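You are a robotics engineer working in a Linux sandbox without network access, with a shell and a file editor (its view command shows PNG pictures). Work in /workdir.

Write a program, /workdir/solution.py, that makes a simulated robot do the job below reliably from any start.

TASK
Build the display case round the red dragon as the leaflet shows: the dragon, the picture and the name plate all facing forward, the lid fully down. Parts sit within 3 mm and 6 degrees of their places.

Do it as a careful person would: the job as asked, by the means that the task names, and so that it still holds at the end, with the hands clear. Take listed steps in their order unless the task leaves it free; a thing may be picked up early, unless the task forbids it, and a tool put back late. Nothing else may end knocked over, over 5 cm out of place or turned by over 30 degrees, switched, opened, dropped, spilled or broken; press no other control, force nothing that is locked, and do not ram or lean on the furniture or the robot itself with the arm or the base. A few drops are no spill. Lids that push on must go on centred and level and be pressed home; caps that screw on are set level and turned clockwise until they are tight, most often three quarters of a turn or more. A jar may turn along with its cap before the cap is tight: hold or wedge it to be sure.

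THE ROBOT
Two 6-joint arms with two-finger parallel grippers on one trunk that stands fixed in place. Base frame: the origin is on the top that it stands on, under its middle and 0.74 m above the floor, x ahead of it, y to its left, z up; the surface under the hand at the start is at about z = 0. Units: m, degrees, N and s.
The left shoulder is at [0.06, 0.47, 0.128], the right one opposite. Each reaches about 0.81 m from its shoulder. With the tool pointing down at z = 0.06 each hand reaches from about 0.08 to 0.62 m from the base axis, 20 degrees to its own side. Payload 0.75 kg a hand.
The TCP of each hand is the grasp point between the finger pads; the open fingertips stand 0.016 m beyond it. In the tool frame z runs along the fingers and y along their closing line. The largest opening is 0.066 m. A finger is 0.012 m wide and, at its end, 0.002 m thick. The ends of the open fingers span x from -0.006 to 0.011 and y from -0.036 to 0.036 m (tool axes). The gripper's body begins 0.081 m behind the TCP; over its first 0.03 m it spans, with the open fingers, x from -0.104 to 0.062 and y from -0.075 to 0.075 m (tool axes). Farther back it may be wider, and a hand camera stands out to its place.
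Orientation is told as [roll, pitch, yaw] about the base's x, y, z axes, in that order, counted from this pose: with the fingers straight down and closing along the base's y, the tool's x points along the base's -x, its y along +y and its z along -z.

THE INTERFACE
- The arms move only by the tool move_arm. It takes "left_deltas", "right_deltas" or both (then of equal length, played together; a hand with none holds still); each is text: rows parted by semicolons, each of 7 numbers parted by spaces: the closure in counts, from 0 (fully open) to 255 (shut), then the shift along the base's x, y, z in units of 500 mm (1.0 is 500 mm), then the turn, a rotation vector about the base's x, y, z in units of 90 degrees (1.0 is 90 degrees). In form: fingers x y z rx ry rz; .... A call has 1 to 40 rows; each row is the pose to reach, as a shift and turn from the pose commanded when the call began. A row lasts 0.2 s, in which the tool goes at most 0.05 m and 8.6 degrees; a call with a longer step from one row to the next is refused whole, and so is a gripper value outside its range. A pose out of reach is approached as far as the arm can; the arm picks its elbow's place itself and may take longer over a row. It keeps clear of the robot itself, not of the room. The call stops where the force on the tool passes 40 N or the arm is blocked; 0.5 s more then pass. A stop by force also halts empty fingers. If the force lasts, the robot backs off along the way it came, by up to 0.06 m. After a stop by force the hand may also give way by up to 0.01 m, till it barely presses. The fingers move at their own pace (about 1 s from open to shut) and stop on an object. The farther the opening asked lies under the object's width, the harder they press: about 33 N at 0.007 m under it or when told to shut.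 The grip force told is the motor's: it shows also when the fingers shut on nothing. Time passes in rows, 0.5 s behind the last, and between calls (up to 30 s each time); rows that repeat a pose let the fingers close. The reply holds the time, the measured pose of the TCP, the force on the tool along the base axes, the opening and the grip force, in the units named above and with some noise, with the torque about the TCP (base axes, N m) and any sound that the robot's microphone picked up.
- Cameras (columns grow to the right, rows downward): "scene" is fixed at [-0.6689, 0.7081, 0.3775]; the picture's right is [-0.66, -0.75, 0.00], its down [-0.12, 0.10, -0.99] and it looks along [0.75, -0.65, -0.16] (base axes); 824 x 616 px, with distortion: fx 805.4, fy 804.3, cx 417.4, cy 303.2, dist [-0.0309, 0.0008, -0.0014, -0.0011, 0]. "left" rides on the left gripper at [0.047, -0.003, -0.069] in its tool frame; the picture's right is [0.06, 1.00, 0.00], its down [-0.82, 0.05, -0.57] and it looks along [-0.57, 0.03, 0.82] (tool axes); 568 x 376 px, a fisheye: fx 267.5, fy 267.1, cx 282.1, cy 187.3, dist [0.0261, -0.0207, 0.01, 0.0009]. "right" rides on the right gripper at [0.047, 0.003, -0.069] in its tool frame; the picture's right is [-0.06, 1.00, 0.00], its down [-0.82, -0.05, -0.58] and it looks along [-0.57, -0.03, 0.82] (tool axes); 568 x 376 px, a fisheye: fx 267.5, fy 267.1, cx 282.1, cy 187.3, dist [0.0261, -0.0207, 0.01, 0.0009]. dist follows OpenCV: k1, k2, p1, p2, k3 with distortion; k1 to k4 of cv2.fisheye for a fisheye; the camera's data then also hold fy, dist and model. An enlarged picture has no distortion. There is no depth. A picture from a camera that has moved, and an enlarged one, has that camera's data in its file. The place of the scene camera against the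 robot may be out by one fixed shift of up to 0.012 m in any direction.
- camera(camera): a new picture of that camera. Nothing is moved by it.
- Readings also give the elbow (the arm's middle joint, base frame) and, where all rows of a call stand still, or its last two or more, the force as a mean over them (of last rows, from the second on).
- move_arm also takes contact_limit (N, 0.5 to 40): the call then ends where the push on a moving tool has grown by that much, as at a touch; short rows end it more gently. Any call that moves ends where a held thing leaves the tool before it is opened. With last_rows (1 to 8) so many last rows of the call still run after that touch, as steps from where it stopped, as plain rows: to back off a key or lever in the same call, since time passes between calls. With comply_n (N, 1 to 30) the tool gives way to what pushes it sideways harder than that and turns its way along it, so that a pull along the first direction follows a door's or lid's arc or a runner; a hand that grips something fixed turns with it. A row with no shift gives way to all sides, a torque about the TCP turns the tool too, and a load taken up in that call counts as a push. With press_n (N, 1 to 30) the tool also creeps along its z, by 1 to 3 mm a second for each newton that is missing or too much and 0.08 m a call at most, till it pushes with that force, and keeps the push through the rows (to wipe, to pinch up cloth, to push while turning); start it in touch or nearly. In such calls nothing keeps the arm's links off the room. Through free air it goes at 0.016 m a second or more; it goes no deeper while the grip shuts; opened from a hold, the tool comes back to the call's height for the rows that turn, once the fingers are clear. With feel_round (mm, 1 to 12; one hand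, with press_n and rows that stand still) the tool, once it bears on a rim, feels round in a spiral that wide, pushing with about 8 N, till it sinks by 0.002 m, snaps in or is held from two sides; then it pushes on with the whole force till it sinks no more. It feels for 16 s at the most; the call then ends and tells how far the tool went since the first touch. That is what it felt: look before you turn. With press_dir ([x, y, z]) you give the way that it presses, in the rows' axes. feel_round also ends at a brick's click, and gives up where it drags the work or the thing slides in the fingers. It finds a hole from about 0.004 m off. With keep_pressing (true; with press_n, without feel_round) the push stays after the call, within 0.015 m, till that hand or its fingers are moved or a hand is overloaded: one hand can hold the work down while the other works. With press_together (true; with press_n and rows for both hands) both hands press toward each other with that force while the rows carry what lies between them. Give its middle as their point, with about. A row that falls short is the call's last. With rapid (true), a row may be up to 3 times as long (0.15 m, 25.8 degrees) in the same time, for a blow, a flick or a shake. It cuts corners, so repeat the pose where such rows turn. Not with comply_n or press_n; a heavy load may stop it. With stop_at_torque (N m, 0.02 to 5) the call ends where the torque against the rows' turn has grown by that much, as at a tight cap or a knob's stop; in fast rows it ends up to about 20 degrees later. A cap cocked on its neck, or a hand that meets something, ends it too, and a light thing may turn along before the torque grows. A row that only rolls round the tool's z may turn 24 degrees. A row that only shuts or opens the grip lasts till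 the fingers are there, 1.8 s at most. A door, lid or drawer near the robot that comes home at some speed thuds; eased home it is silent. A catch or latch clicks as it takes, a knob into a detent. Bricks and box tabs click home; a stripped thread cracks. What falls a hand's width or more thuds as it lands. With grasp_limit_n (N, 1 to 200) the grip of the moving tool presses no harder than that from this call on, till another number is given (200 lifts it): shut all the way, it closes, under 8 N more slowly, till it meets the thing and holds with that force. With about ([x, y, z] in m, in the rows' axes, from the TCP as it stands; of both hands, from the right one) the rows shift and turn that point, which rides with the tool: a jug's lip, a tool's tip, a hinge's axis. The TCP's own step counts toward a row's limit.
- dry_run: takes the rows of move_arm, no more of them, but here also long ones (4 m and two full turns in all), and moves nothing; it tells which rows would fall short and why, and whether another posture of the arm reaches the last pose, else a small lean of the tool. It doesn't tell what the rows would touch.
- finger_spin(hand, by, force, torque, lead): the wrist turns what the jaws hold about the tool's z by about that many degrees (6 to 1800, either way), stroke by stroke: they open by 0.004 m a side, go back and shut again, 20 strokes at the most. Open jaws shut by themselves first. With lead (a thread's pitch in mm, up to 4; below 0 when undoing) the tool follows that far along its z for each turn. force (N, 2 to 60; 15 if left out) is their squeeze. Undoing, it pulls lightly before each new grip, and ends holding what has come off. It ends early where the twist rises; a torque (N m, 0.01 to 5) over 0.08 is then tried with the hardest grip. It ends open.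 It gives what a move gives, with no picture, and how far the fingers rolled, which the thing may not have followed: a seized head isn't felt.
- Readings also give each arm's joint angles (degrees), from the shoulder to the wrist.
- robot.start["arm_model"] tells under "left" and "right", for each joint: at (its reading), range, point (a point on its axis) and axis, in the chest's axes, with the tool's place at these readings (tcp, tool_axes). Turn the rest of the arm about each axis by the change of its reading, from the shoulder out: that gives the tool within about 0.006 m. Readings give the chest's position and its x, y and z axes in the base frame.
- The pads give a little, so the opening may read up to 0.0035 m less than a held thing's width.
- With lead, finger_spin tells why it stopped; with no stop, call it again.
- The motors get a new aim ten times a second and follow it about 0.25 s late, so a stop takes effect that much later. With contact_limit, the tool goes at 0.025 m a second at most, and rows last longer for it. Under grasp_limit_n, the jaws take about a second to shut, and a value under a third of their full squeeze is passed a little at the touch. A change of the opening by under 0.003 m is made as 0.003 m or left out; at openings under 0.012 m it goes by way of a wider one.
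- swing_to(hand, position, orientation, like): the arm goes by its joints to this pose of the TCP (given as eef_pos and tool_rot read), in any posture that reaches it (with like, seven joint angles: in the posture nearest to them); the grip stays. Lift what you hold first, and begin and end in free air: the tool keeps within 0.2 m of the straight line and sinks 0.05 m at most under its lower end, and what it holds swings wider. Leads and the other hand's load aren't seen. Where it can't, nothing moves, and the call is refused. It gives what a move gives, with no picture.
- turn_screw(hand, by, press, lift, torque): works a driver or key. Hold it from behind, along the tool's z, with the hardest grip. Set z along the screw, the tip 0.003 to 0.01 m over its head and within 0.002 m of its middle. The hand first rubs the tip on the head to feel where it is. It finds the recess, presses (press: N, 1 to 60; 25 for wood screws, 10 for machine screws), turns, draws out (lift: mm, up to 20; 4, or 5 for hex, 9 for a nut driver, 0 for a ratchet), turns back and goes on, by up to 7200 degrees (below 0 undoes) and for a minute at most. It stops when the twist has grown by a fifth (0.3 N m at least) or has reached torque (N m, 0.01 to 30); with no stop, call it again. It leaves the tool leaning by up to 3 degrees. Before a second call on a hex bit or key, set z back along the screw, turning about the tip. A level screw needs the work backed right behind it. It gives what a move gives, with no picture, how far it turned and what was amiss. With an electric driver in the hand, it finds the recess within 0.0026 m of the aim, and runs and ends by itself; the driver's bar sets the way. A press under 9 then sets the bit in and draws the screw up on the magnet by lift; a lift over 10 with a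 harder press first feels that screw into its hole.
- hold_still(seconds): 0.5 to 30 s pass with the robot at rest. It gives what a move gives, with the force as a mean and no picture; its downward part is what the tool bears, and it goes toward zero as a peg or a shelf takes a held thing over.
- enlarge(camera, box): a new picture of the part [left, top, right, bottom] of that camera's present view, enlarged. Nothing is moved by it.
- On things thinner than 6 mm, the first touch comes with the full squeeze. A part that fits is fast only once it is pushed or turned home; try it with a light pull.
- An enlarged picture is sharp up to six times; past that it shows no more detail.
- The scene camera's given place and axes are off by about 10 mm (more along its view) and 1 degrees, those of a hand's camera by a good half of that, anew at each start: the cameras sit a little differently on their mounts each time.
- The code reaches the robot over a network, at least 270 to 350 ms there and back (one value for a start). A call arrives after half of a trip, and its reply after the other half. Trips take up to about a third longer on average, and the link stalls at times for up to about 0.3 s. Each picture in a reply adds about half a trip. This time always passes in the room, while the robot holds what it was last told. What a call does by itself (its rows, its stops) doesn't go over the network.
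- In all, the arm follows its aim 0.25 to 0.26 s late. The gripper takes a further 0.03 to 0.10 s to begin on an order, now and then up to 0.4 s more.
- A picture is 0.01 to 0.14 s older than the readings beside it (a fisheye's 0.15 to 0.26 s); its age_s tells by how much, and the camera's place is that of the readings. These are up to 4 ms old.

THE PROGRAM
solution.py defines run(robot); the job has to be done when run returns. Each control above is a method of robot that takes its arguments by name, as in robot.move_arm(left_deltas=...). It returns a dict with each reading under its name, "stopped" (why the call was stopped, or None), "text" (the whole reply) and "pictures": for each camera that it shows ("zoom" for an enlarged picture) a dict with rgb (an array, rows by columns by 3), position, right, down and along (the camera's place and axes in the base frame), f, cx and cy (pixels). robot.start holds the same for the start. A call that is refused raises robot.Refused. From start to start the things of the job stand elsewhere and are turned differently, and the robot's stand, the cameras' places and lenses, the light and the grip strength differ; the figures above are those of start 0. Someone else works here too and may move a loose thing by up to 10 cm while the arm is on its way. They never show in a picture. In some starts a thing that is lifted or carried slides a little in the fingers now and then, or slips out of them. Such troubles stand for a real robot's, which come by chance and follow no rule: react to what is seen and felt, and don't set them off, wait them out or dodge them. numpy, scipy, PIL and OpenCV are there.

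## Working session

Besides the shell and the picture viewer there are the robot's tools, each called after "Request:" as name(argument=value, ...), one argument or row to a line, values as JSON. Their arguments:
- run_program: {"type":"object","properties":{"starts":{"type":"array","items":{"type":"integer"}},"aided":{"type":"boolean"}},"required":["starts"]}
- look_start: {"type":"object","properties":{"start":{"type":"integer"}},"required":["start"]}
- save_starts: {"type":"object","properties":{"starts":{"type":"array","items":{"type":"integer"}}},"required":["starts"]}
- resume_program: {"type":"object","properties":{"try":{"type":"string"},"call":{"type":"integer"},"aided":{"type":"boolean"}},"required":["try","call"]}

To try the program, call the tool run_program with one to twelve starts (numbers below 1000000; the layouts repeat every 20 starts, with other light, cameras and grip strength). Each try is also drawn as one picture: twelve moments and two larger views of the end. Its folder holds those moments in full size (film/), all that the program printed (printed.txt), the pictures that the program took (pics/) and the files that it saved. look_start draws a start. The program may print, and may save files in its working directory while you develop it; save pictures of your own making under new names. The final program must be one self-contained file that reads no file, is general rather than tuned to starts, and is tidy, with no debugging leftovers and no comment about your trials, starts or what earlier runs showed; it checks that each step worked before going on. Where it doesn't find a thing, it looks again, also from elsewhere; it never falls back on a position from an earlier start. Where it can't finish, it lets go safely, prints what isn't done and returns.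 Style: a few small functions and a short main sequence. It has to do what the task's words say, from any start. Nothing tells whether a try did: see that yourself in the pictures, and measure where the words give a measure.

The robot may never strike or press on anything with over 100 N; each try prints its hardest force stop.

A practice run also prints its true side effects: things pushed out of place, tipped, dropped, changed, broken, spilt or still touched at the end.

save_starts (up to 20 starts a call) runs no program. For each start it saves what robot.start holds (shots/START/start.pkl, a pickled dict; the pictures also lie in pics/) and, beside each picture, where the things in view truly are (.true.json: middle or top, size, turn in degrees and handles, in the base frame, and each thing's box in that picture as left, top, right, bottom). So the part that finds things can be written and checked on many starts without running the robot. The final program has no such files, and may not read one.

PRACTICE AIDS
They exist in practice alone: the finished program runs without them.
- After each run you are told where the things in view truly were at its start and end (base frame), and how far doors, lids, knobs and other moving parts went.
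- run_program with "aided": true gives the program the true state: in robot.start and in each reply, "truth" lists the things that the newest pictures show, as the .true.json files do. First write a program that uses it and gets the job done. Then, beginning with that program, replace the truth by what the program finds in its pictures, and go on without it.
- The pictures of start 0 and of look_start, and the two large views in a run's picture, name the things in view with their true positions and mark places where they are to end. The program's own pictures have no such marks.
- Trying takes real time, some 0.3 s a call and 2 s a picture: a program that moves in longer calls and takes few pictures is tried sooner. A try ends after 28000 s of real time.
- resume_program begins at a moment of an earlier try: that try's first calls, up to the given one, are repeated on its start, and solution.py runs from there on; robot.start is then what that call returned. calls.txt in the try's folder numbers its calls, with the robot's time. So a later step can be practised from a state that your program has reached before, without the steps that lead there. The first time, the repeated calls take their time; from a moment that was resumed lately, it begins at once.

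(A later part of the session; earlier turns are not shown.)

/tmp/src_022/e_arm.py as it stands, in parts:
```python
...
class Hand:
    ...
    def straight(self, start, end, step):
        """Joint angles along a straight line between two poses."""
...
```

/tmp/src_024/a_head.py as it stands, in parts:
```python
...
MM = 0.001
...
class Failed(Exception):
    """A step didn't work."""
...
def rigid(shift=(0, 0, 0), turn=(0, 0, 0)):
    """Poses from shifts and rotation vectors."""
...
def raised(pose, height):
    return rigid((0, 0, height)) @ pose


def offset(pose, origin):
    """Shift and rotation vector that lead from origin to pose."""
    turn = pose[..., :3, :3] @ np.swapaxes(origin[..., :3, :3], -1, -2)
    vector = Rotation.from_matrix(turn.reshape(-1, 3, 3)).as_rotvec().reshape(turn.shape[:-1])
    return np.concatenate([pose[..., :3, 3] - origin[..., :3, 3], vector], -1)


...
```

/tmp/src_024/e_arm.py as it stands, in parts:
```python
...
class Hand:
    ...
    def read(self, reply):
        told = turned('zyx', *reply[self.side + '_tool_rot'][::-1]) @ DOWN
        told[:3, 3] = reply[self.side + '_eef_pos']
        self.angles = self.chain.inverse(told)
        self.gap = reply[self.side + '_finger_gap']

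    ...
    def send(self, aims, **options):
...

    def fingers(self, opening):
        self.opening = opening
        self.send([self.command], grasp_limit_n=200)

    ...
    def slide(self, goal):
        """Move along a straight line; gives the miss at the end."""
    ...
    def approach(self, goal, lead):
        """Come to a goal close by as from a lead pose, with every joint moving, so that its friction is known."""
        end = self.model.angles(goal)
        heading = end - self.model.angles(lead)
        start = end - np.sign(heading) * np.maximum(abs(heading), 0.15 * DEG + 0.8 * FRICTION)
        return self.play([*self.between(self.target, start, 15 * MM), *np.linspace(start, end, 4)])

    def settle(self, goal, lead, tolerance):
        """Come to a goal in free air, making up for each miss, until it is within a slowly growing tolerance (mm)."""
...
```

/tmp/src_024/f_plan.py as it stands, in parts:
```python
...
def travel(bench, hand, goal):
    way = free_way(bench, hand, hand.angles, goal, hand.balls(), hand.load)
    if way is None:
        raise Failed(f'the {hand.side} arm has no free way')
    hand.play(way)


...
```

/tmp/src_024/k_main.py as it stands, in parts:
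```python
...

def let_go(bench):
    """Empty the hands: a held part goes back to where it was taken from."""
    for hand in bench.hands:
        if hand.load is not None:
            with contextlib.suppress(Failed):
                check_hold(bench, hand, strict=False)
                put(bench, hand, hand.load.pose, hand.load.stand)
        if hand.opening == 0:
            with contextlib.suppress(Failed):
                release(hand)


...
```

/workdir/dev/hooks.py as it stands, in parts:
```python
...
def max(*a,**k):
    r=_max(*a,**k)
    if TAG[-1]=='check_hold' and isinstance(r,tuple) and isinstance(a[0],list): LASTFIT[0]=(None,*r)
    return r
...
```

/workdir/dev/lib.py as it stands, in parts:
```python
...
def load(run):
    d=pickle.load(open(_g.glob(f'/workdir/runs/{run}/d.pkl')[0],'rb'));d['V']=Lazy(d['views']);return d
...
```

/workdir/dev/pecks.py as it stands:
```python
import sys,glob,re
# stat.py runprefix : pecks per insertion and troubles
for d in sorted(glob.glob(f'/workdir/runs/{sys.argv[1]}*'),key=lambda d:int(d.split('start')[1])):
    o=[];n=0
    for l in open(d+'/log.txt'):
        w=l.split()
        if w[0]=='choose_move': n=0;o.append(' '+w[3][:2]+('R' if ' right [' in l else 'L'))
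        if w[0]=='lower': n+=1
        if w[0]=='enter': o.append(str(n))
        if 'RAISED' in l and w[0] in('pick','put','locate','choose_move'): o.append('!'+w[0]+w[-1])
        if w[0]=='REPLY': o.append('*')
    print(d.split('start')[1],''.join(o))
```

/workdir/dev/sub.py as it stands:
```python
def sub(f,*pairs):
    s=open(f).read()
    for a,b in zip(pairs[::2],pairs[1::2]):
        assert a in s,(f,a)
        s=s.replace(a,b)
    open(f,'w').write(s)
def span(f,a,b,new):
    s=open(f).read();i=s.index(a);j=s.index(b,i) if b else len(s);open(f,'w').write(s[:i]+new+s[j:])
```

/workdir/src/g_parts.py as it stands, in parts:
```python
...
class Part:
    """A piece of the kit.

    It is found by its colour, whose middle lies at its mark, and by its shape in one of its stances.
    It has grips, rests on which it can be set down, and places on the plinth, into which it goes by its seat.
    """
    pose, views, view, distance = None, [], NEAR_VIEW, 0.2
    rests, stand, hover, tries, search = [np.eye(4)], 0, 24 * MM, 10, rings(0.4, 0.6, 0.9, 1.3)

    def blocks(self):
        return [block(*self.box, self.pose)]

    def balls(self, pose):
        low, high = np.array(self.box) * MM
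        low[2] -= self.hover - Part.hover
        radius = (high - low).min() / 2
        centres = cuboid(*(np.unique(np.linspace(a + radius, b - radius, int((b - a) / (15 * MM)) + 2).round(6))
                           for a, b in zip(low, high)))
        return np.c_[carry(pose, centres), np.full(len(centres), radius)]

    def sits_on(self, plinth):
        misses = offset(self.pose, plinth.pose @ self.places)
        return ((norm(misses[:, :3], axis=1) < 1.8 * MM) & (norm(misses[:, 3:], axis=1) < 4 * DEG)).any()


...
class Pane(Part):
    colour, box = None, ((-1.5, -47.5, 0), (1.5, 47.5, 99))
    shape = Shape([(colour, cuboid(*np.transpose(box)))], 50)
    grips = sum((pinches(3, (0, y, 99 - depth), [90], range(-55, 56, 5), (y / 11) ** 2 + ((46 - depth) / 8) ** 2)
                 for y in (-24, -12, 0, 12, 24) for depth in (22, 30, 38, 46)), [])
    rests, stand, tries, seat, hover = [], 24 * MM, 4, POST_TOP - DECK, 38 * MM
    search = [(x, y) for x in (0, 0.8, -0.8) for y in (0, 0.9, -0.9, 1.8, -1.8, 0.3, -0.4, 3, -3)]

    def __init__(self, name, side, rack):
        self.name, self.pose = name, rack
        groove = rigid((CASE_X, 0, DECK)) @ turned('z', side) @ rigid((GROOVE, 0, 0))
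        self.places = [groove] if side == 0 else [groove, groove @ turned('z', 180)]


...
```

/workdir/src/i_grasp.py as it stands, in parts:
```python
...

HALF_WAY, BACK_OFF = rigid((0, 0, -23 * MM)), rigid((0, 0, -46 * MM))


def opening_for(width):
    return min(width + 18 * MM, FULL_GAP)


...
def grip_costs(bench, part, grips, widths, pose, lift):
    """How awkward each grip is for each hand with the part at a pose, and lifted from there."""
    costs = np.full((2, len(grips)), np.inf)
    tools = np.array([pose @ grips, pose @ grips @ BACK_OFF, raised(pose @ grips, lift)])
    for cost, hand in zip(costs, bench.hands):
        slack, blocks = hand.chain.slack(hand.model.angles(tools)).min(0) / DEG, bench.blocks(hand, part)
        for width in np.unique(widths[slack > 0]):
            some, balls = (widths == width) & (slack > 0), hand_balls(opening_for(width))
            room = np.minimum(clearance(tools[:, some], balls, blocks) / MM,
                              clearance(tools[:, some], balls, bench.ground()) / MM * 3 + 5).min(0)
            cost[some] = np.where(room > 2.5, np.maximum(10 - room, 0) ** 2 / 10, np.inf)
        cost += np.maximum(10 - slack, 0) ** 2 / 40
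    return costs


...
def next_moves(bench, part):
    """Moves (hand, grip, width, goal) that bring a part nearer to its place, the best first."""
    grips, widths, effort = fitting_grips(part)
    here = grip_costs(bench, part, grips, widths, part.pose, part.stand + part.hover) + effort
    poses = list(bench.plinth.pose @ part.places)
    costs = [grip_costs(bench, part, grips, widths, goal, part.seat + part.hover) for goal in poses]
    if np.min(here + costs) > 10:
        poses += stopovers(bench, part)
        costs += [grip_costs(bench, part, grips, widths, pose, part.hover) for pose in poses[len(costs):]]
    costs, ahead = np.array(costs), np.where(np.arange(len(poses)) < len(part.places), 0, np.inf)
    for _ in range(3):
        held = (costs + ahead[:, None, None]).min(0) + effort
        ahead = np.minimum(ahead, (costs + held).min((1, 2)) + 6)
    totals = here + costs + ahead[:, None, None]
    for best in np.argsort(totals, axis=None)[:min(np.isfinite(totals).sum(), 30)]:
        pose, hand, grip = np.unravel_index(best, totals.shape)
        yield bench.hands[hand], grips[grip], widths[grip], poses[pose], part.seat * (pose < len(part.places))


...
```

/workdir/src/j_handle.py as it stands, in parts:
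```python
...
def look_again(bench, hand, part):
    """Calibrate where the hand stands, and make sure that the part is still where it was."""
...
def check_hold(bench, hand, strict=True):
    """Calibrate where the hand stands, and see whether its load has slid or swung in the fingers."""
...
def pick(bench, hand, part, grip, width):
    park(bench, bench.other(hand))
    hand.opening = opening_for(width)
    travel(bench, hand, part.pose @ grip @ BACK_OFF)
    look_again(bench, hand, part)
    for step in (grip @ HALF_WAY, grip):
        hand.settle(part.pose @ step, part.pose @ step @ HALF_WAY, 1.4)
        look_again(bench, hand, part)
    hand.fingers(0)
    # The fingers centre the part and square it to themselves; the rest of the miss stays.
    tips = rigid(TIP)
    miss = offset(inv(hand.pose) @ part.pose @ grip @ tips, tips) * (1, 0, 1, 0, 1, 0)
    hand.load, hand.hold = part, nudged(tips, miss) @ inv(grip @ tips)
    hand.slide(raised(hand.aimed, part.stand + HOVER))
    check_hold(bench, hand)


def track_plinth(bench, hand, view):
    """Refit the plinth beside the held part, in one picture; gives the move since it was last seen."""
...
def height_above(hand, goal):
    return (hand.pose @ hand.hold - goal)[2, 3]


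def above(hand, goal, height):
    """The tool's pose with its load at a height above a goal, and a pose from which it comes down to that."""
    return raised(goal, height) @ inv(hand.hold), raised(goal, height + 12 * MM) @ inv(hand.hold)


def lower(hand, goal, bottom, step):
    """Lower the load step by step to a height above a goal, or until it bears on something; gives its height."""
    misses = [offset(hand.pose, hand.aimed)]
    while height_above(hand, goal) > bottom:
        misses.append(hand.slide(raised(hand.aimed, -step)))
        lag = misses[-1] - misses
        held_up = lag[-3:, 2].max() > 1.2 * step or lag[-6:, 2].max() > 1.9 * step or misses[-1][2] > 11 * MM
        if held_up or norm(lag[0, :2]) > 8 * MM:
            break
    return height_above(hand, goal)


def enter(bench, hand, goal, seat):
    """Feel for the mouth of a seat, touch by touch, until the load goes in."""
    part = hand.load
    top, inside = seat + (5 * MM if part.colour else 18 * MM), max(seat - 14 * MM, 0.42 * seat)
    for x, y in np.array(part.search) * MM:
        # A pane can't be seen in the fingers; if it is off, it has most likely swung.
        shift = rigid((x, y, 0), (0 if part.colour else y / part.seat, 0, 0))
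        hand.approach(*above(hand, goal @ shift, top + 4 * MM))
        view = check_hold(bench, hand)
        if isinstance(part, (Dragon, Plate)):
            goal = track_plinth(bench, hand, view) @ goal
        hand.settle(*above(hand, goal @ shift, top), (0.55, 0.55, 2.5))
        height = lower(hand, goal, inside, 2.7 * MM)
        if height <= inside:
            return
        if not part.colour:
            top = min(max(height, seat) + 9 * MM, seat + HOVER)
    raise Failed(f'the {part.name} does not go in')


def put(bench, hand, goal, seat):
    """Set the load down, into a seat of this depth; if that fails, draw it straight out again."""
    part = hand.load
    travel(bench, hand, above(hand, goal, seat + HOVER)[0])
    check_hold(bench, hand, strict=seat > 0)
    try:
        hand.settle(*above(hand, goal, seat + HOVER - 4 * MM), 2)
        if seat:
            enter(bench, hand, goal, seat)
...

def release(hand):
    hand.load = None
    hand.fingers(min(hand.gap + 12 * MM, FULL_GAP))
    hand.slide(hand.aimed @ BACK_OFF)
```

Request:
resume_program(
  try="025_start0",
  call=329,
)

```text
start 0: the program ran to its end; ended at 521 s after 9 calls; force stops 0; side effects: case pane1 is still touched; picture: runs/026_start0/film.png
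truly, at the start (base frame, m): dragon figurine middle [0.143, -0.123, 0.049], turned -80.0 degrees; name plate middle [0.194, -0.317, 0.016], turned -109.0 degrees; backdrop panel middle [0.329, 0.18, 0.058], turned -90.0 degrees; acrylic pane middle [0.269, 0.18, 0.058], turned -90.0 degrees; acrylic pane middle [0.209, 0.18, 0.058], turned -90.0 degrees; acrylic pane middle [0.149, 0.18, 0.058], turned -90.0 degrees; case lid middle [0.295, -0.19, 0.025], turned -90.0 degrees; case plinth middle [0.236, -0.005, 0.073], turned -90.0 degrees; display case leaflet middle [0.5, -0.005, 0.133], turned -90.0 degrees; work board middle [0.24, -0.005, 0.016], turned -90.0 degrees
truly, at the end (base frame, m): dragon figurine middle [0.251, -0.006, 0.075], turned -91.0 degrees; name plate middle [0.174, -0.005, 0.043], turned -90.0 degrees; backdrop panel middle [0.3, -0.005, 0.088], turned -90.0 degrees; acrylic pane middle [0.25, 0.045, 0.088], turned 0.0 degrees; acrylic pane middle [0.2, -0.004, 0.097], turned 90.0 degrees; acrylic pane middle [0.149, 0.18, 0.058], turned -90.0 degrees; case lid middle [0.295, -0.19, 0.025], turned -90.0 degrees; case plinth middle [0.236, -0.005, 0.073], turned -90.0 degrees; work board middle [0.24, -0.005, 0.016], turned -90.0 degrees; display case leaflet middle [0.5, -0.005, 0.133], turned -90.0 degrees
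[0.2021, 0.0049, 0.1763] [3.8, -11.1, 8.8] 0.0018 32.3 None
[0.2021, 0.005, 0.1729] [0.5, -2.3, -0.1] 0.0026 7.4 None
[0.2017, 0.005, 0.1687] [2.0, -7.5, 4.0] 0.0026 7.6 None
[0.202, 0.0048, 0.1629] [2.8, -7.3, 4.0] 0.0026 7.6 None
[0.2019, 0.0048, 0.1579] [2.5, -6.6, 4.0] 0.0026 7.2 None
[0.2023, 0.0049, 0.1518] [3.1, -8.6, 4.0] 0.0026 8.0 None
[0.2021, 0.005, 0.1468] [0.9, -2.3, 1.6] 0.0026 6.6 None
[0.2025, 0.005, 0.1434] [2.5, -4.3, 4.7] 0.0026 7.0 None
[0.2022, 0.0052, 0.1382] [1.2, -4.3, 4.8] 0.0026 6.7 None
[0.2021, 0.0052, 0.1307] [0.4, -2.8, 4.4] 0.0026 6.4 None
```

```bash
cd /workdir && sed -i 's|((46 - depth) / 8) \*\* 2)|((46 - depth) / 7.5) ** 2)|' src/g_parts.py && cat > /tmp/e.py <<'E'
exec(open('/workdir/dev/sub.py').read())
sub('src/g_parts.py','[], 24 * MM, 4, POST_TOP','[], 24 * MM, 5, POST_TOP','0, 24 * MM, 10, rings','0, 24 * MM, 14, rings')
sub('src/e_arm.py','''    def fingers(self, opening):
        self.opening = opening
        self.send([self.command], grasp_limit_n=200)''','''    def fingers(self, opening, force=200):
        self.opening = opening
        self.send([self.command], grasp_limit_n=force)''')
f='src/j_handle.py'
sub(f,'part.stand + HOVER','part.stand + part.hover')
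span(f,'def lower(','def release','''def lower(hand, goal, bottom, step):
    """Lower the load step by step to a height above a goal, or until it bears on something; gives its height."""
    misses = [offset(hand.pose, hand.aimed)]
    while height_above(hand, goal) > bottom and misses[-1][2] < 11 * MM:
        misses.append(hand.slide(raised(hand.aimed, -step)))
        lag = misses[-1] - misses
        if lag[-3:, 2].max() > 1.2 * step or lag[-6:, 2].max() > 1.9 * step or norm(lag[0, :2]) > 8 * MM:
            break
    return height_above(hand, goal)


def enter(bench, hand, goal, seat):
    """Feel for the mouth of a seat, touch by touch, until the load goes in.

    A pane can't be seen in the fingers: how far it has slid is felt, and if it is off, it has most likely swung.
    """
    part, inside = hand.load, max(0.9 * seat - 4 * MM, 0.42 * seat)
    height = seat if part.colour else lower(hand, goal, seat + 6 * MM, 2.7 * MM) - 3 * MM
    for x, y in np.array(part.search) * MM:
        shift = rigid((x, y, 0), (0 if part.colour else y / part.seat, 0, 0))
        top = seat + 5 * MM if part.colour else np.clip(height, seat, seat + 29 * MM) + 9 * MM
        hand.approach(*above(hand, goal @ shift, top + 4 * MM))
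        view = check_hold(bench, hand)
        if isinstance(part, (Dragon, Plate)):
            goal = track_plinth(bench, hand, view) @ goal
        hand.settle(*above(hand, goal @ shift, top), (0.55, 0.55, 2.5))
        height = lower(hand, goal, inside, 2.7 * MM)
        if height <= inside:
            return
    raise Failed(f'the {part.name} does not go in')


def run_down(hand, goal):
    """Lower a pane to the floor of its groove; where it binds, a light grip lets it turn straight."""
    if lower(hand, goal, 0.3 * MM, 6 * MM) > 15 * MM:
        hand.fingers(0, force=5)
        if lower(hand, goal, 0.3 * MM, 6 * MM) > hand.load.hover:
            hand.fingers(0)
            raise Failed(f'the {hand.load.name} jams')


def put(bench, hand, goal, seat):
    """Set the load down, into a seat of this depth; if that fails, draw it straight out again."""
    part = hand.load
    travel(bench, hand, above(hand, goal, seat + part.hover)[0])
    check_hold(bench, hand, strict=seat > 0)
    try:
        hand.settle(*above(hand, goal, seat + part.hover - 4 * MM), 2)
        if seat:
            enter(bench, hand, goal, seat)
        else:
            check_hold(bench, hand, strict=False)
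        if isinstance(part, Pane):
            run_down(hand, goal)
        else:
            lower(hand, goal, 0.3 * MM, 3.5 * MM)
    except Failed:
        hand.slide(above(hand, goal, seat + part.hover)[0])
        raise
    part.pose = goal
    release(hand)


''')
E
python3 /tmp/e.py; grep -n HOVER src/*.py dev/hooks.py; sh dev/build.sh
```

```text
(no output)
```

```bash
cd /workdir && cat > /tmp/e.py <<'E'
exec(open('/workdir/dev/sub.py').read())
sub('src/a_head.py','''def offset(pose, origin):''','''def backed(tool, distance):
    return tool @ rigid((0, 0, -distance))


def offset(pose, origin):''')
span('src/i_grasp.py','HALF_WAY, BACK_OFF','def opening_for','')
sub('src/i_grasp.py','pose @ grips @ BACK_OFF','backed(pose @ grips, 2 * part.hover)')
sub('src/j_handle.py','''    travel(bench, hand, part.pose @ grip @ BACK_OFF)
    look_again(bench, hand, part)
    for step in (grip @ HALF_WAY, grip):
        hand.settle(part.pose @ step, part.pose @ step @ HALF_WAY, 1.4)
''','''    travel(bench, hand, backed(part.pose @ grip, 2 * part.hover))
    look_again(bench, hand, part)
    for step in (backed(grip, part.hover), grip):
        hand.settle(part.pose @ step, backed(part.pose @ step, 23 * MM), 1.4)
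''','''    release(hand)


def release(hand):''','''    release(hand, part)


def release(hand, part):''','hand.slide(hand.aimed @ BACK_OFF)','hand.slide(backed(hand.aimed, 2 * part.hover))')
sub('src/k_main.py','def let_go(bench):','def let_go(bench, part):','let_go(bench)','let_go(bench, part)','release(hand)','release(hand, part)','hand.load.pose, hand.load.stand','part.pose, part.stand')
E
python3 /tmp/e.py; grep -n "HALF_WAY\|BACK_OFF" src/*.py dev/hooks.py; head -8 src/i_grasp.py; (python3 dev/mock.py 0 1 2 3 4 5 6 7 8 9 > /tmp/o1 &  python3 dev/mock.py 10 11 12 13 14 15 16 17 18 19 > /tmp/o2; wait); cat /tmp/o1 /tmp/o2; sh dev/build.sh
```

```text
# ---------------------------------------------------------------- choosing a grip

def opening_for(width):
    return min(width + 18 * MM, FULL_GAP)


def fitting_grips(part):
    """The part's grips in which the open hand keeps off the rest of it: poses, widths and costs."""
0: dr:rw12l0 na:rw56l20 ba:lw3l15 le:lw3l0 fr:lw3l0 ri:rw3l30 li:rw22l0
1: dr:lw12l0 na:lw56l80 ba:lw3l0 le:lw3l0 fr:lw3l0 ri:lw3l0 li:lw22l20
2: dr:rw12l0 na:rw56l20 ba:lw3l25 le:lw3l15 fr:lw3l15 ri:rw3l20 li:rw22l0
3: dr:rw12l0 na:rw56l20 ba:lw3l30 le:lw3l10 fr:lw3l15 ri:rw3l45 li:rw22l10
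4: dr:rw12l0 na:rw56l20 ba:lw3l40 le:lw3l30 fr:rw3l30 ri:rw3l30 li:rw22l0
5: dr:rw12l40 na:rw56l20 ba:lw3l10 le:lw3l0 fr:lw3l0 ri:lw3l20 li:rw22l20
6: dr:rw12l5 na:rw56l20 ba:lw3l0 le:lw3l0 fr:lw3l0 ri:lw3l15 li:rw22l10
7: dr:rw12l0 na:rw7l0 ba:rw3l30 le:rw3l20 fr:rw3l10 ri:rw3l10 li:rw22l0
8: dr:rw12l0 na:lw56l20 ba:lw3l30 le:lw3l10 fr:lw3l15 ri:rw3l45 li:rw22l10
9: dr:rw12l0 na:rw56l50->[-115. -180.] 11s na:rw56l20 ba:lw3l15 le:lw3l0 fr:lw3l0 ri:rw3l30 li:rw22l0
10: dr:lw12l5 na:rw56l20 ba:lw3l20 le:lw3l0 fr:lw3l0 ri:lw3l30 li:rw22l20
11: dr:rw12l0 na:lw56l120->[-105. -140.] 11s na:rw56l50->[-105. -240.] 10s na:rw56l20 ba:lw3l15 le:lw3l0 fr:lw3l0 ri:rw3l30 li:rw22l0
12: dr:rw12l10 na:rw56l20 ba:lw3l10 le:lw3l0 fr:lw3l0 ri:lw3l20 li:rw22l20
13: dr:rw12l0 na:rw56l20 ba:lw3l15 le:lw3l0 fr:lw3l0 ri:rw3l30 li:rw22l0
14: dr:rw12l0 na:rw56l20 ba:lw3l15 le:lw3l0 fr:lw3l0 ri:rw3l30 li:rw22l0
15: dr:lw12l0 na:lw56l20 ba:lw3l0 le:lw3l0 fr:lw3l0 ri:lw3l0 li:lw22l10
16: dr:rw12l10 na:rw56l20 ba:lw3l10 le:lw3l0 fr:lw3l0 ri:lw3l20 li:rw22l20
17: dr:lw12l5 na:lw7l0 ba:lw3l0 le:lw3l0 fr:lw3l0 ri:lw3l15 li:rw22l10
18: dr:rw12l0 na:rw56l20 ba:lw3l15 le:lw3l0 fr:lw3l0 ri:rw3l30 li:rw22l0
19: dr:rw12l10 na:rw56l20 ba:lw3l10 le:lw3l0 fr:lw3l0 ri:lw3l20 li:rw22l20
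```

Request:
run_program(
  starts=[23,24,27,30,20,4,33,36],
  aided=true,
)

```text
start 23: the program ran to its end; ended at 2989 s after 2263 calls; force stops 0; side effects: none; picture: runs/027_start23/film.png
truly, at the start (base frame, m): dragon figurine middle [0.203, -0.027, 0.049], turned 2.0 degrees; name plate middle [0.254, -0.161, 0.02], turned -117.0 degrees; backdrop panel middle [0.429, 0.18, 0.058], turned -90.0 degrees; acrylic pane middle [0.369, 0.18, 0.058], turned -90.0 degrees; acrylic pane middle [0.309, 0.18, 0.058], turned -90.0 degrees; acrylic pane middle [0.249, 0.18, 0.058], turned -90.0 degrees; case lid middle [0.395, -0.19, 0.025], turned -90.0 degrees; case plinth middle [0.336, -0.005, 0.073], turned -90.0 degrees; work board middle [0.34, -0.005, 0.016], turned -90.0 degrees; display case leaflet middle [0.6, -0.005, 0.133], turned -90.0 degrees
truly, at the end (base frame, m): dragon figurine middle [0.353, -0.005, 0.075], turned -90.0 degrees; name plate middle [0.276, -0.005, 0.043], turned -90.0 degrees; backdrop panel middle [0.402, -0.004, 0.088], turned -90.0 degrees; acrylic pane middle [0.352, 0.045, 0.088], turned 0.0 degrees; acrylic pane middle [0.302, -0.004, 0.088], turned 90.0 degrees; acrylic pane middle [0.249, 0.209, 0.057], turned -90.0 degrees; case lid middle [0.396, -0.189, 0.025], turned -90.0 degrees
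Trying again: the right pane does not go in.
Trying again: the right pane does not go in.
Trying again: the right pane does not go in.
Trying again: the right pane does not go in.
Trying again: the right pane does not go in.
Stopped: the right pane would not go into its place. Not in place: right pane, lid.

start 24: the program ran to its end; ended at 1310 s after 861 calls; force stops 0; side effects: none; picture: runs/027_start24/film.png
truly, at the start (base frame, m): dragon figurine middle [0.208, -0.172, 0.049], turned 117.0 degrees; name plate middle [0.258, -0.205, 0.02], turned -81.0 degrees; backdrop panel middle [0.429, 0.13, 0.058], turned -90.0 degrees; acrylic pane middle [0.369, 0.13, 0.058], turned -90.0 degrees; acrylic pane middle [0.309, 0.13, 0.058], turned -90.0 degrees; acrylic pane middle [0.249, 0.13, 0.058], turned -90.0 degrees; case lid middle [0.381, -0.267, 0.025], turned -171.0 degrees; case plinth middle [0.336, -0.055, 0.073], turned -90.0 degrees; work board middle [0.34, -0.055, 0.016], turned -90.0 degrees; display case leaflet middle [0.6, -0.057, 0.133], turned -90.0 degrees
truly, at the end (base frame, m): dragon figurine middle [0.352, -0.056, 0.075], turned -90.0 degrees; name plate middle [0.274, -0.055, 0.043], turned -90.0 degrees; backdrop panel middle [0.4, -0.055, 0.088], turned -90.0 degrees; acrylic pane middle [0.351, -0.005, 0.088], turned 0.0 degrees; acrylic pane middle [0.301, -0.055, 0.088], turned 90.0 degrees; acrylic pane middle [0.351, -0.104, 0.088], turned 180.0 degrees; case lid middle [0.35, -0.055, 0.147], turned 90.0 degrees
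Trying again: the name plate is no longer where it was.
The display case is built.

start 27: the program ran to its end; ended at 827 s after 578 calls; force stops 0; side effects: none; picture: runs/027_start27/film.png
truly, at the start (base frame, m): dragon figurine middle [0.167, -0.288, 0.049], turned -11.0 degrees; name plate middle [0.218, -0.201, 0.02], turned -174.0 degrees; backdrop panel middle [0.379, 0.08, 0.058], turned -90.0 degrees; acrylic pane middle [0.319, 0.08, 0.058], turned -90.0 degrees; acrylic pane middle [0.259, 0.08, 0.058], turned -90.0 degrees; acrylic pane middle [0.199, 0.08, 0.058], turned -90.0 degrees; case lid middle [0.366, -0.327, 0.025], turned -168.0 degrees; case plinth middle [0.286, -0.105, 0.073], turned -90.0 degrees; work board middle [0.29, -0.105, 0.016], turned -90.0 degrees; display case leaflet middle [0.556, -0.116, 0.133], turned -91.0 degrees
truly, at the end (base frame, m): dragon figurine middle [0.3, -0.105, 0.075], turned -90.0 degrees; name plate middle [0.224, -0.105, 0.043], turned -89.0 degrees; backdrop panel middle [0.35, -0.104, 0.088], turned -90.0 degrees; acrylic pane middle [0.3, -0.054, 0.088], turned -180.0 degrees; acrylic pane middle [0.25, -0.104, 0.088], turned 90.0 degrees; acrylic pane middle [0.3, -0.154, 0.088], turned -180.0 degrees; case lid middle [0.3, -0.104, 0.147], turned 90.0 degrees; case plinth middle [0.286, -0.105, 0.073], turned -90.0 degrees; work board middle [0.29, -0.105, 0.016], turned -90.0 degrees
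The display case is built.

start 30: the program ran to its end; ended at 695 s after 465 calls; force stops 0; side effects: none; picture: runs/027_start30/film.png
truly, at the start (base frame, m): dragon figurine middle [0.233, -0.068, 0.049], turned -117.0 degrees; name plate middle [0.423, -0.232, 0.02], turned 170.0 degrees; backdrop panel middle [0.429, 0.23, 0.058], turned -90.0 degrees; acrylic pane middle [0.369, 0.23, 0.058], turned -90.0 degrees; acrylic pane middle [0.309, 0.23, 0.058], turned -90.0 degrees; acrylic pane middle [0.249, 0.23, 0.058], turned -90.0 degrees; case lid middle [0.403, -0.123, 0.025], turned -13.0 degrees; case plinth middle [0.336, 0.045, 0.073], turned -90.0 degrees; work board middle [0.34, 0.045, 0.016], turned -90.0 degrees; display case leaflet middle [0.6, 0.045, 0.133], turned -90.0 degrees
truly, at the end (base frame, m): dragon figurine middle [0.351, 0.043, 0.075], turned -90.0 degrees; name plate middle [0.274, 0.045, 0.043], turned -90.0 degrees; backdrop panel middle [0.4, 0.045, 0.088], turned -90.0 degrees; acrylic pane middle [0.35, 0.095, 0.088], turned 0.0 degrees; acrylic pane middle [0.3, 0.045, 0.088], turned -90.0 degrees; acrylic pane middle [0.35, -0.005, 0.088], turned -180.0 degrees; case lid middle [0.349, 0.046, 0.147], turned 90.0 degrees
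The display case is built.

start 20: the program ran to its end; ended at 738 s after 489 calls; force stops 0; side effects: none; picture: runs/027_start20/film.png
truly, at the start (base frame, m): dragon figurine middle [0.143, -0.123, 0.049], turned -80.0 degrees; name plate middle [0.194, -0.317, 0.016], turned -109.0 degrees; backdrop panel middle [0.329, 0.18, 0.058], turned -90.0 degrees; acrylic pane middle [0.269, 0.18, 0.058], turned -90.0 degrees; acrylic pane middle [0.209, 0.18, 0.058], turned -90.0 degrees; acrylic pane middle [0.149, 0.18, 0.058], turned -90.0 degrees; case lid middle [0.295, -0.19, 0.025], turned -90.0 degrees; case plinth middle [0.236, -0.005, 0.073], turned -90.0 degrees; display case leaflet middle [0.5, -0.005, 0.133], turned -90.0 degrees; work board middle [0.24, -0.005, 0.016], turned -90.0 degrees
truly, at the end (base frame, m): dragon figurine middle [0.251, -0.005, 0.075], turned -90.0 degrees; name plate middle [0.174, -0.005, 0.043], turned -90.0 degrees; backdrop panel middle [0.3, -0.005, 0.088], turned -90.0 degrees; acrylic pane middle [0.25, 0.045, 0.088], turned 0.0 degrees; acrylic pane middle [0.2, -0.005, 0.088], turned -90.0 degrees; acrylic pane middle [0.25, -0.055, 0.088], turned 180.0 degrees; case lid middle [0.25, -0.005, 0.147], turned 90.0 degrees
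The display case is built.

start 4: the program ran to its end; ended at 2884 s after 2055 calls; force stops 0; side effects: none; picture: runs/027_start4/film.png
truly, at the start (base frame, m): dragon figurine middle [0.208, -0.172, 0.049], turned 117.0 degrees; name plate middle [0.258, -0.205, 0.02], turned -81.0 degrees; backdrop panel middle [0.429, 0.13, 0.058], turned -90.0 degrees; acrylic pane middle [0.369, 0.13, 0.058], turned -90.0 degrees; acrylic pane middle [0.309, 0.13, 0.058], turned -90.0 degrees; acrylic pane middle [0.249, 0.13, 0.058], turned -90.0 degrees; case lid middle [0.381, -0.267, 0.025], turned -171.0 degrees; case plinth middle [0.336, -0.055, 0.073], turned -90.0 degrees; work board middle [0.34, -0.055, 0.016], turned -90.0 degrees; display case leaflet middle [0.6, -0.058, 0.133], turned -90.0 degrees
truly, at the end (base frame, m): dragon figurine middle [0.35, -0.055, 0.075], turned -91.0 degrees; name plate middle [0.273, -0.053, 0.043], turned -90.0 degrees; backdrop panel middle [0.4, -0.055, 0.088], turned -91.0 degrees; acrylic pane middle [0.351, -0.005, 0.088], turned -1.0 degrees; acrylic pane middle [0.312, 0.142, 0.034], turned -83.0 degrees; acrylic pane middle [0.25, 0.129, 0.058], turned -90.0 degrees; case lid middle [0.381, -0.268, 0.025], turned -172.0 degrees
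Trying again: the front pane does not go in.
Trying again: the front pane does not go in.
Trying again: the front pane does not go in.
Trying again: the front pane does not go in.
Trying again: the front pane is not in the fingers.
Stopped: the front pane would not go into its place. Not in place: front pane, right pane, lid.

start 33: the program ran to its end; ended at 852 s after 583 calls; force stops 0; side effects: none; picture: runs/027_start33/film.png
truly, at the start (base frame, m): dragon figurine middle [0.119, -0.12, 0.049], turned 177.0 degrees; name plate middle [0.319, -0.27, 0.02], turned -156.0 degrees; backdrop panel middle [0.329, 0.18, 0.058], turned -90.0 degrees; acrylic pane middle [0.269, 0.18, 0.058], turned -90.0 degrees; acrylic pane middle [0.209, 0.18, 0.058], turned -90.0 degrees; acrylic pane middle [0.149, 0.18, 0.058], turned -90.0 degrees; case lid middle [0.311, -0.155, 0.025], turned -179.0 degrees; case plinth middle [0.236, -0.005, 0.073], turned -90.0 degrees; display case leaflet middle [0.501, 0.037, 0.133], turned -91.0 degrees; work board middle [0.24, -0.005, 0.016], turned -90.0 degrees
truly, at the end (base frame, m): dragon figurine middle [0.251, -0.006, 0.075], turned -91.0 degrees; name plate middle [0.174, -0.004, 0.043], turned -90.0 degrees; backdrop panel middle [0.3, -0.005, 0.088], turned -90.0 degrees; acrylic pane middle [0.251, 0.045, 0.088], turned -180.0 degrees; acrylic pane middle [0.201, -0.005, 0.088], turned 90.0 degrees; acrylic pane middle [0.251, -0.055, 0.088], turned 180.0 degrees; case lid middle [0.25, -0.005, 0.147], turned 0.0 degrees
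The display case is built.

start 36: the program ran to its end; ended at 848 s after 561 calls; force stops 0; side effects: none; picture: runs/027_start36/film.png
truly, at the start (base frame, m): dragon figurine middle [0.169, -0.182, 0.049], turned 173.0 degrees; name plate middle [0.142, -0.092, 0.018], turned 158.0 degrees; backdrop panel middle [0.379, 0.23, 0.058], turned -90.0 degrees; acrylic pane middle [0.319, 0.23, 0.058], turned -90.0 degrees; acrylic pane middle [0.259, 0.23, 0.058], turned -90.0 degrees; acrylic pane middle [0.199, 0.23, 0.058], turned -90.0 degrees; case lid middle [0.35, -0.168, 0.025], turned -80.0 degrees; case plinth middle [0.286, 0.045, 0.073], turned -90.0 degrees; work board middle [0.29, 0.045, 0.016], turned -90.0 degrees; display case leaflet middle [0.553, -0.006, 0.133], turned -90.0 degrees
truly, at the end (base frame, m): dragon figurine middle [0.3, 0.044, 0.075], turned -89.0 degrees; name plate middle [0.224, 0.046, 0.043], turned -89.0 degrees; backdrop panel middle [0.349, 0.045, 0.088], turned -90.0 degrees; acrylic pane middle [0.299, 0.095, 0.088], turned 0.0 degrees; acrylic pane middle [0.25, 0.045, 0.088], turned -90.0 degrees; acrylic pane middle [0.3, -0.005, 0.088], turned 0.0 degrees; case lid middle [0.3, 0.046, 0.147], turned 90.0 degrees
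Trying again: the lid is no longer where it was.
Trying again: the lid is no longer where it was.
The display case is built.
```

```bash
cd /workdir; python3 dev/pecks.py 027; sh dev/lg 027_start23 | grep -n -A45 -m1 "choose_move.*right pane" | cut -c1-140
```

```text
4  drR5 naR1 baL5 leL4 frL28!put10740 frL28!put15430 frL28!put19130 frL28!put22842!put243 frL!pick248
20  drR1 naR*1 baL2 leL3 frL3 riR2 liR1
23  drR3 naR1 baL2 leL2 frL2 riR28!put11030 riR28!put14731 riR28!put18530 riR28!put22231 riR28!put26030
24  drR1 naR1 naR1 naR1 naR1 naR1 naR1 naR1 naR1 naR1 naR!pick153 baL5 leL2 frL6 riR2 liR2
27  drR1 naR1 baR4 leR10 frR2 riR2 liR1
30  drL2 naR1 baL3 leL2 frL2 riL2 liR1
33  drR1 naR1 baL3 leL2 frL2 riR7 liR2
36  drR2 naR1 baL7 leL2 frL2 riL3 liR!pick92 liR!pick95 liR1
134: choose_move c368 v78 right pane right [0 24 61 -0 -45 90] 0.003 [10.2 -49.5 38 -0 0 -90.2] 0.1
135- travel c369 v78 [-2 -2 1]
136- travel c370 v78 [-1 -2 3]
137- L c371 v79 loc1 j0.7 m0.52 [-90 185 8 0 -1 0] 
138- settle 0.9,-1.2,5.5 -0.6,-0.4,0.7
139- L c376 v80 loc1 j0.9 m0.52 [-90 185 8 0 -1 0] 
140- settle 0.3,0.7,1.1 0.5,-0.8,0.9
141- L c381 v81 loc1 j0.6 m0.52 [-90 185 8 0 -1 0] 
142- H c384 v82 loc1 j1.3 m0.52 at [-90.4 183 62.3 -0.5 -0.7 -0.1] tip [0 24.6 61.6] gap 1.8 
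143- pick c384 v82
144- travel c385 v82 [-1 0 -7]
145- H c386 v83 loc1 j0.9 m0.52 at [8.1 -49.7 169.8 -0.5 0.1 -90 ] tip [0 24.6 61.6] gap 1.8 
146- settle -0.2,-0.3,-6.5 0.2,0.6,-2.0
147- lower c401 v83 -1.4,-1.0,-0.1@112.8 -2.0,-0.9,0.1@109.6 -1.9,-1.4,-0.0@106.2 -2.0,-1.4,0.0@103.2
148- H c403 v84 loc1 j0.1 m0.52 at [9.8 -50.6 153.7 0 0.4 -90.2] tip [0 24.6 61.6] gap 1.8 
149- settle -0.1,-0.3,1.2 -0.1,-0.3,0.7 0.5,-0.1,0.7
150- lower c415 v84 -0.4,0.2,0.1@101.5 -0.4,0.6,0.3@98.7 0.3,0.8,0.3@98.3 0.6,1.6,0.4@97.8
151- H c417 v85 loc1 j0.5 m0.52 at [11.7 -49.3 152.2 0.4 0.2 -90.1] tip [0 24.6 61.6] gap 1.8 
152- settle 0.9,-0.5,-1.1 1.1,-0.3,-0.1
153- lower c427 v85 0.8,-0.4,0.1@100.4 1.0,-0.3,-0.0@98.7 1.2,0.3,0.2@97.5 1.6,0.8,0.4@97.5
154- H c429 v86 loc1 j0.3 m0.52 at [9.1 -49.1 150.3 -0.6 0.2 -90.2] tip [0 24.6 61.6] gap 1.8 
155- settle 1.3,-0.5,0.8 0.0,-0.4,-0.5
156- lower c439 v86 -2.0,-0.6,-0.2@100.9 -1.9,-0.4,-0.0@98.8 -1.1,0.4,0.2@98.2 -0.7,1.0,0.4@97.9
157- H c441 v87 loc1 j0.5 m0.52 at [11.3 -47.5 149.3 0.9 -0 -90.1] tip [0 24.6 61.6] gap 1.8 
158- settle 0.6,0.3,-0.5 0.3,1.0,0.6 -0.4,-0.4,0.4 0.9,0.4,1.6
159- lower c455 v87 2.2,0.9,0.2@100.8 2.0,0.0,0.3@97.9 2.4,0.3,0.2@97.7 2.5,0.7,0.3@96.8
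160- H c457 v88 loc1 j0.6 m0.52 at [8.6 -49.2 150.6 -0.8 -0.1 -90.1] tip [0 24.6 61.6] gap 1.8 
161- settle -0.4,0.5,0.1 0.3,0.1,0.4
162- lower c466 v88 -1.8,0.5,0.1@104.2 -1.4,0.3,0.1@100.7 -1.3,0.2,0.3@98.8 -1.3,0.2,0.4@98.8
163- H c468 v89 loc1 j0.2 m0.52 at [10.4 -49.4 150.5 0 -0.1 -90.1] tip [0 24.6 61.6] gap 1.8 
164- settle -0.3,0.7,-0.4 0.4,-0.3,0.4
165- lower c478 v89 0.5,-0.7,0.2@100.2 0.6,-0.9,0.3@98.0 1.0,-0.3,0.3@97.8 0.9,0.1,0.5@97.7
166- H c480 v90 loc1 j0.5 m0.52 at [10.4 -50.1 151.3 -0.3 -0.1 -90.2] tip [0 24.6 61.6] gap 1.8 
167- settle 0.0,-0.4,-0.1
168- lower c488 v90 -1.2,0.1,0.4@100.8 -0.8,0.2,0.5@98.6 -0.6,0.7,0.6@98.2 0.1,1.2,0.9@97.9
169- H c490 v91 loc1 j0.5 m0.52 at [13.4 -49.6 151.6 1.5 -0.1 -90.4] tip [0 24.6 61.6] gap 1.8 
170- settle 0.5,-0.1,-0.1 -0.2,-0.2,0.5 -0.1,-0.1,-0.3
171- lower c502 v91 3.3,-0.5,0.0@99.9 3.0,-1.1,0.1@97.2 3.8,-0.1,0.1@96.8 4.0,0.5,0.3@96.3
172- H c504 v92 loc1 j0.6 m0.52 at [7.9 -50 150.7 -1.6 -0.1 -90.3] tip [0 24.6 61.6] gap 1.8 
173- settle 1.2,-0.0,-0.3
174- lower c511 v92 -2.8,-0.9,-0.1@103.1 -2.6,-0.4,-0.1@101.2 -1.8,-0.1,0.1@99.7 -1.4,0.7,0.4@99.2
175- H c513 v93 loc1 j0.4 m0.52 at [12.1 -50.8 151.5 0.2 0 -90.2] tip [0 24.6 61.6] gap 1.8 
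176- settle 0.9,-0.9,-1.0
177- lower c521 v93 -0.1,-0.5,-0.0@100.5 0.0,-0.9,0.0@98.0 0.7,-0.1,0.2@97.8 0.9,0.1,0.3@97.5
178- H c523 v94 loc1 j0.4 m0.52 at [11.5 -51.3 150.4 0.4 0.1 -90.2] tip [0 24.6 61.6] gap 1.8 
179- settle 0.1,-0.8,-0.0
```

```bash
cd /workdir && sh dev/lg 027_start4 | grep -n -A48 -m1 "choose_move.*front pane" | cut -c1-140;  sh dev/lg 027_start4 | grep -E "choose_move|RAISED|locate" | cut -c1-140 | tail -28
```

```text
140: choose_move c356 v75 front pane left [0 12 53 0 -25 90] 0.003 [-39.1 -0 38 -0 -0 -179.7] 0.1
141- travel c357 v75 [-2 1 -0]
142- travel c358 v75 [-0 -0 4]
143- L c359 v76 loc1 j0.3 m0.55 [-30 185 8 0 -1 0] 
144- settle -0.4,-0.3,0.8
145- L c362 v77 loc1 j0.5 m0.55 [-30 185 8 0 -1 0] 
146- settle -0.3,-0.2,0.3
147- L c365 v78 loc1 j0.6 m0.55 [-30 185 8 0 -1 0] 
148- H c368 v79 loc1 j0.3 m0.55 at [-29.7 183.5 69.9 -0.5 -1.1 0.4] tip [0 12.3 53.5] gap 2.0 
149- pick c368 v79
150- travel c369 v79 [-1 1 3]
151- H c370 v80 loc1 j1.5 m0.55 at [-39.3 1.2 177.6 0.5 0 -179.7] tip [0 12.3 53.5] gap 2.0 
152- settle 0.1,0.2,0.2
153- lower c383 v80 -0.6,-0.0,-0.3@112.3 -0.3,0.5,-0.4@110.2 0.4,0.7,-0.4@106.8 0.7,1.2,-0.4@104.2
154- H c385 v81 loc1 j0.5 m0.55 at [-38.2 -0.1 151.5 -0.1 0.1 -179.6] tip [0 12.3 53.5] gap 2.0 
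155- settle 1.3,0.6,0.2 -0.3,0.2,0.4 -0.6,-0.1,1.9
156- lower c395 v81 0.0,-0.3,0.0@109.2 0.5,-0.3,-0.0@105.7 0.4,-0.3,-0.1@104.4 0.5,-0.4,-0.2@104.2
157- H c397 v82 loc1 j0.3 m0.55 at [-38.7 -0.8 155.4 0.5 0.1 -179.8] tip [0 12.3 53.5] gap 2.0 
158- settle -0.5,-0.8,1.3 0.1,-0.1,1.5
159- lower c406 v82 0.5,-0.3,-0.1@108.3 0.6,-0.9,-0.2@104.8 0.5,-1.2,-0.1@103.6 0.3,-1.2,-0.0@103.3
160- H c408 v83 loc1 j0.2 m0.55 at [-38.9 1.1 154.5 -0.4 -0.1 -179.7] tip [0 12.3 53.5] gap 2.0 
161- settle -0.4,0.1,-0.5
162- lower c415 v83 0.5,0.7,-0.0@107.0 0.5,0.4,-0.2@104.6 0.6,0.3,-0.2@104.4 0.5,0.4,-0.2@104.2
163- H c417 v84 loc1 j0.3 m0.55 at [-39.3 -2.1 153.8 1.1 -0.2 180 ] tip [0 12.3 53.5] gap 2.0 
164- settle 0.2,-0.2,-0.6 0.3,-0.1,2.4
165- lower c426 v84 0.0,-1.9,-0.2@108.4 0.1,-2.0,-0.3@104.8 -0.2,-2.1,-0.4@103.4 0.0,-2.6,-0.5@103.3
166- H c428 v85 loc1 j0.1 m0.55 at [-38.5 1.3 153.5 -0.9 0 -179.9] tip [0 12.3 53.5] gap 2.0 
167- settle 0.3,0.4,-0.4
168- lower c435 v85 0.8,1.9,-0.3@107.1 0.6,1.6,-0.3@104.5 0.8,1.5,-0.2@104.2 0.8,1.5,-0.2@104.0
169- H c437 v86 loc1 j0.2 m0.55 at [-38.5 -0 155.2 0.5 0 -179.5] tip [0 12.3 53.5] gap 2.0 
170- settle 0.3,0.4,0.5 0.6,-0.4,-0.2
171- lower c446 v86 0.4,-0.2,-0.1@107.2 0.1,0.2,-0.2@104.1 0.2,0.0,-0.3@103.9 0.3,-0.6,-0.3@103.8
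172- H c448 v87 loc1 j0.5 m0.55 at [-38.5 0.9 157.3 -0.1 0 -179.5] tip [0 12.3 53.5] gap 2.0 
173- settle 0.2,-0.1,2.2
174- lower c455 v87 -0.7,-0.5,-0.1@107.2 -0.9,-0.2,-0.3@104.2 -0.9,-0.2,-0.4@104.0 -0.8,-0.3,-0.3@104.0
175- H c457 v88 loc1 j0.3 m0.55 at [-39.7 -3.1 154 1.7 -0.1 -179.6] tip [0 12.3 53.5] gap 2.0 
176- settle -0.7,-0.2,1.9 -0.2,-0.3,-0.7
177- lower c466 v88 0.4,-3.0,-0.3@108.4 0.7,-3.0,-0.3@105.1 0.4,-3.2,-0.4@103.1 0.5,-3.8,-0.5@102.9
178- H c468 v89 loc1 j1.0 m0.55 at [-38.7 3.5 153.4 -1.7 -0.1 -179.5] tip [0 12.3 53.5] gap 2.0 
179- settle 0.0,0.5,0.5
180- lower c474 v89 -0.3,2.4,-0.2@109.6 -0.0,2.5,-0.3@106.8 0.4,2.8,-0.1@105.5 0.5,2.7,0.0@105.2
181- H c476 v90 loc1 j0.3 m0.55 at [-39.3 1 156.6 -0.3 0.1 -179.5] tip [0 12.3 53.5] gap 2.0 
182- settle 0.6,0.1,2.1 0.1,0.3,2.2
183- lower c485 v90 -0.4,-0.1,-0.1@109.4 -1.0,0.5,-0.1@105.7 -0.9,0.2,-0.3@104.1 -0.8,-0.3,-0.2@103.9
184- H c487 v91 loc1 j0.2 m0.55 at [-39.6 -0.2 154.5 0.6 0.1 -179.5] tip [0 12.3 53.5] gap 2.0 
185- settle -0.9,0.4,-0.3
186- lower c494 v91 -2.5,-1.2,-0.2@107.3 -2.4,-1.9,-0.3@104.2 -2.4,-1.5,-0.4@103.7 -2.3,-1.5,-0.5@103.5
187- H c496 v92 loc1 j0.2 m0.55 at [-40.1 0.4 153.4 -0.1 0.1 -179.7] tip [0 12.3 53.5] gap 2.0 
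188- settle 0.4,-0.2,1.3
 locate c156 v54 plinth [0.4 0 0 0 0 0.1]
 choose_move c156 v54 backdrop left [0 0 53 0 -40 -90] 0.003 [59.9 0.1 38 0 0 0.1] 0.1
 locate c265 v65 plinth [0.4 0.5 0 0 0 0.5]
 choose_move c265 v65 left pane left [0 0 61 0 -30 -90] 0.003 [10.2 49.7 38 0 -0 90.2] 0.1
 locate c356 v75 plinth [0.5 0.2 -0 -0 -0 0.5]
 choose_move c356 v75 front pane left [0 12 53 0 -25 90] 0.003 [-39.1 -0 38 -0 -0 -179.7] 0.1
 enter RAISED Failed('the front pane does not go in') call 655 v 107
 put RAISED Failed('the front pane does not go in') call 656 v 107
 locate c809 v122 plinth [0.6 0.2 0 0 0 0.6]
 choose_move c809 v122 front pane left [0 12 53 0 -25 90] 0.003 [-39 -0.1 38 -0 -0 -179.6] 0.1
 enter RAISED Failed('the front pane does not go in') call 1131 v 154
 put RAISED Failed('the front pane does not go in') call 1132 v 154
 locate c1178 v159 plinth [-0.4 1.3 -0 -0 0 -0.4]
 choose_move c1178 v159 front pane left [0 -12 53 0 -25 -90] 0.003 [-39.9 1.6 38 -0 0 -0.4] 0.1
 enter RAISED Failed('the front pane does not go in') call 1497 v 191
 put RAISED Failed('the front pane does not go in') call 1498 v 191
 locate c1540 v196 plinth [-0.5 1.3 0 0 0 -0.4]
 choose_move c1540 v196 front pane left [0 12 53 0 -25 90] 0.003 [-39.9 1.6 38 0 -0 179.6] 0.1
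 enter RAISED Failed('the front pane does not go in') call 1854 v 228
 put RAISED Failed('the front pane does not go in') call 1855 v 228
 lower RAISED Failed('the left arm fell short') call 2024 v 243
 enter RAISED Failed('the left arm fell short') call 2024 v 243
 put RAISED Failed('the left arm fell short') call 2025 v 243
 locate c2032 v245 plinth [-0.4 1 -0 -0 0 -0.5]
 choose_move c2032 v245 front pane left [0 -12 53 0 -25 -90] 0.003 [-39.9 1.5 38 -0 0 -0.5] 0.1
 H RAISED Failed('the front pane is not in the fingers') call 2047 v 248
 pick RAISED Failed('the front pane is not in the fingers') call 2047 v 248
 locate c2054 v250 plinth [-0.4 1 0 0 0 -0.4]
```

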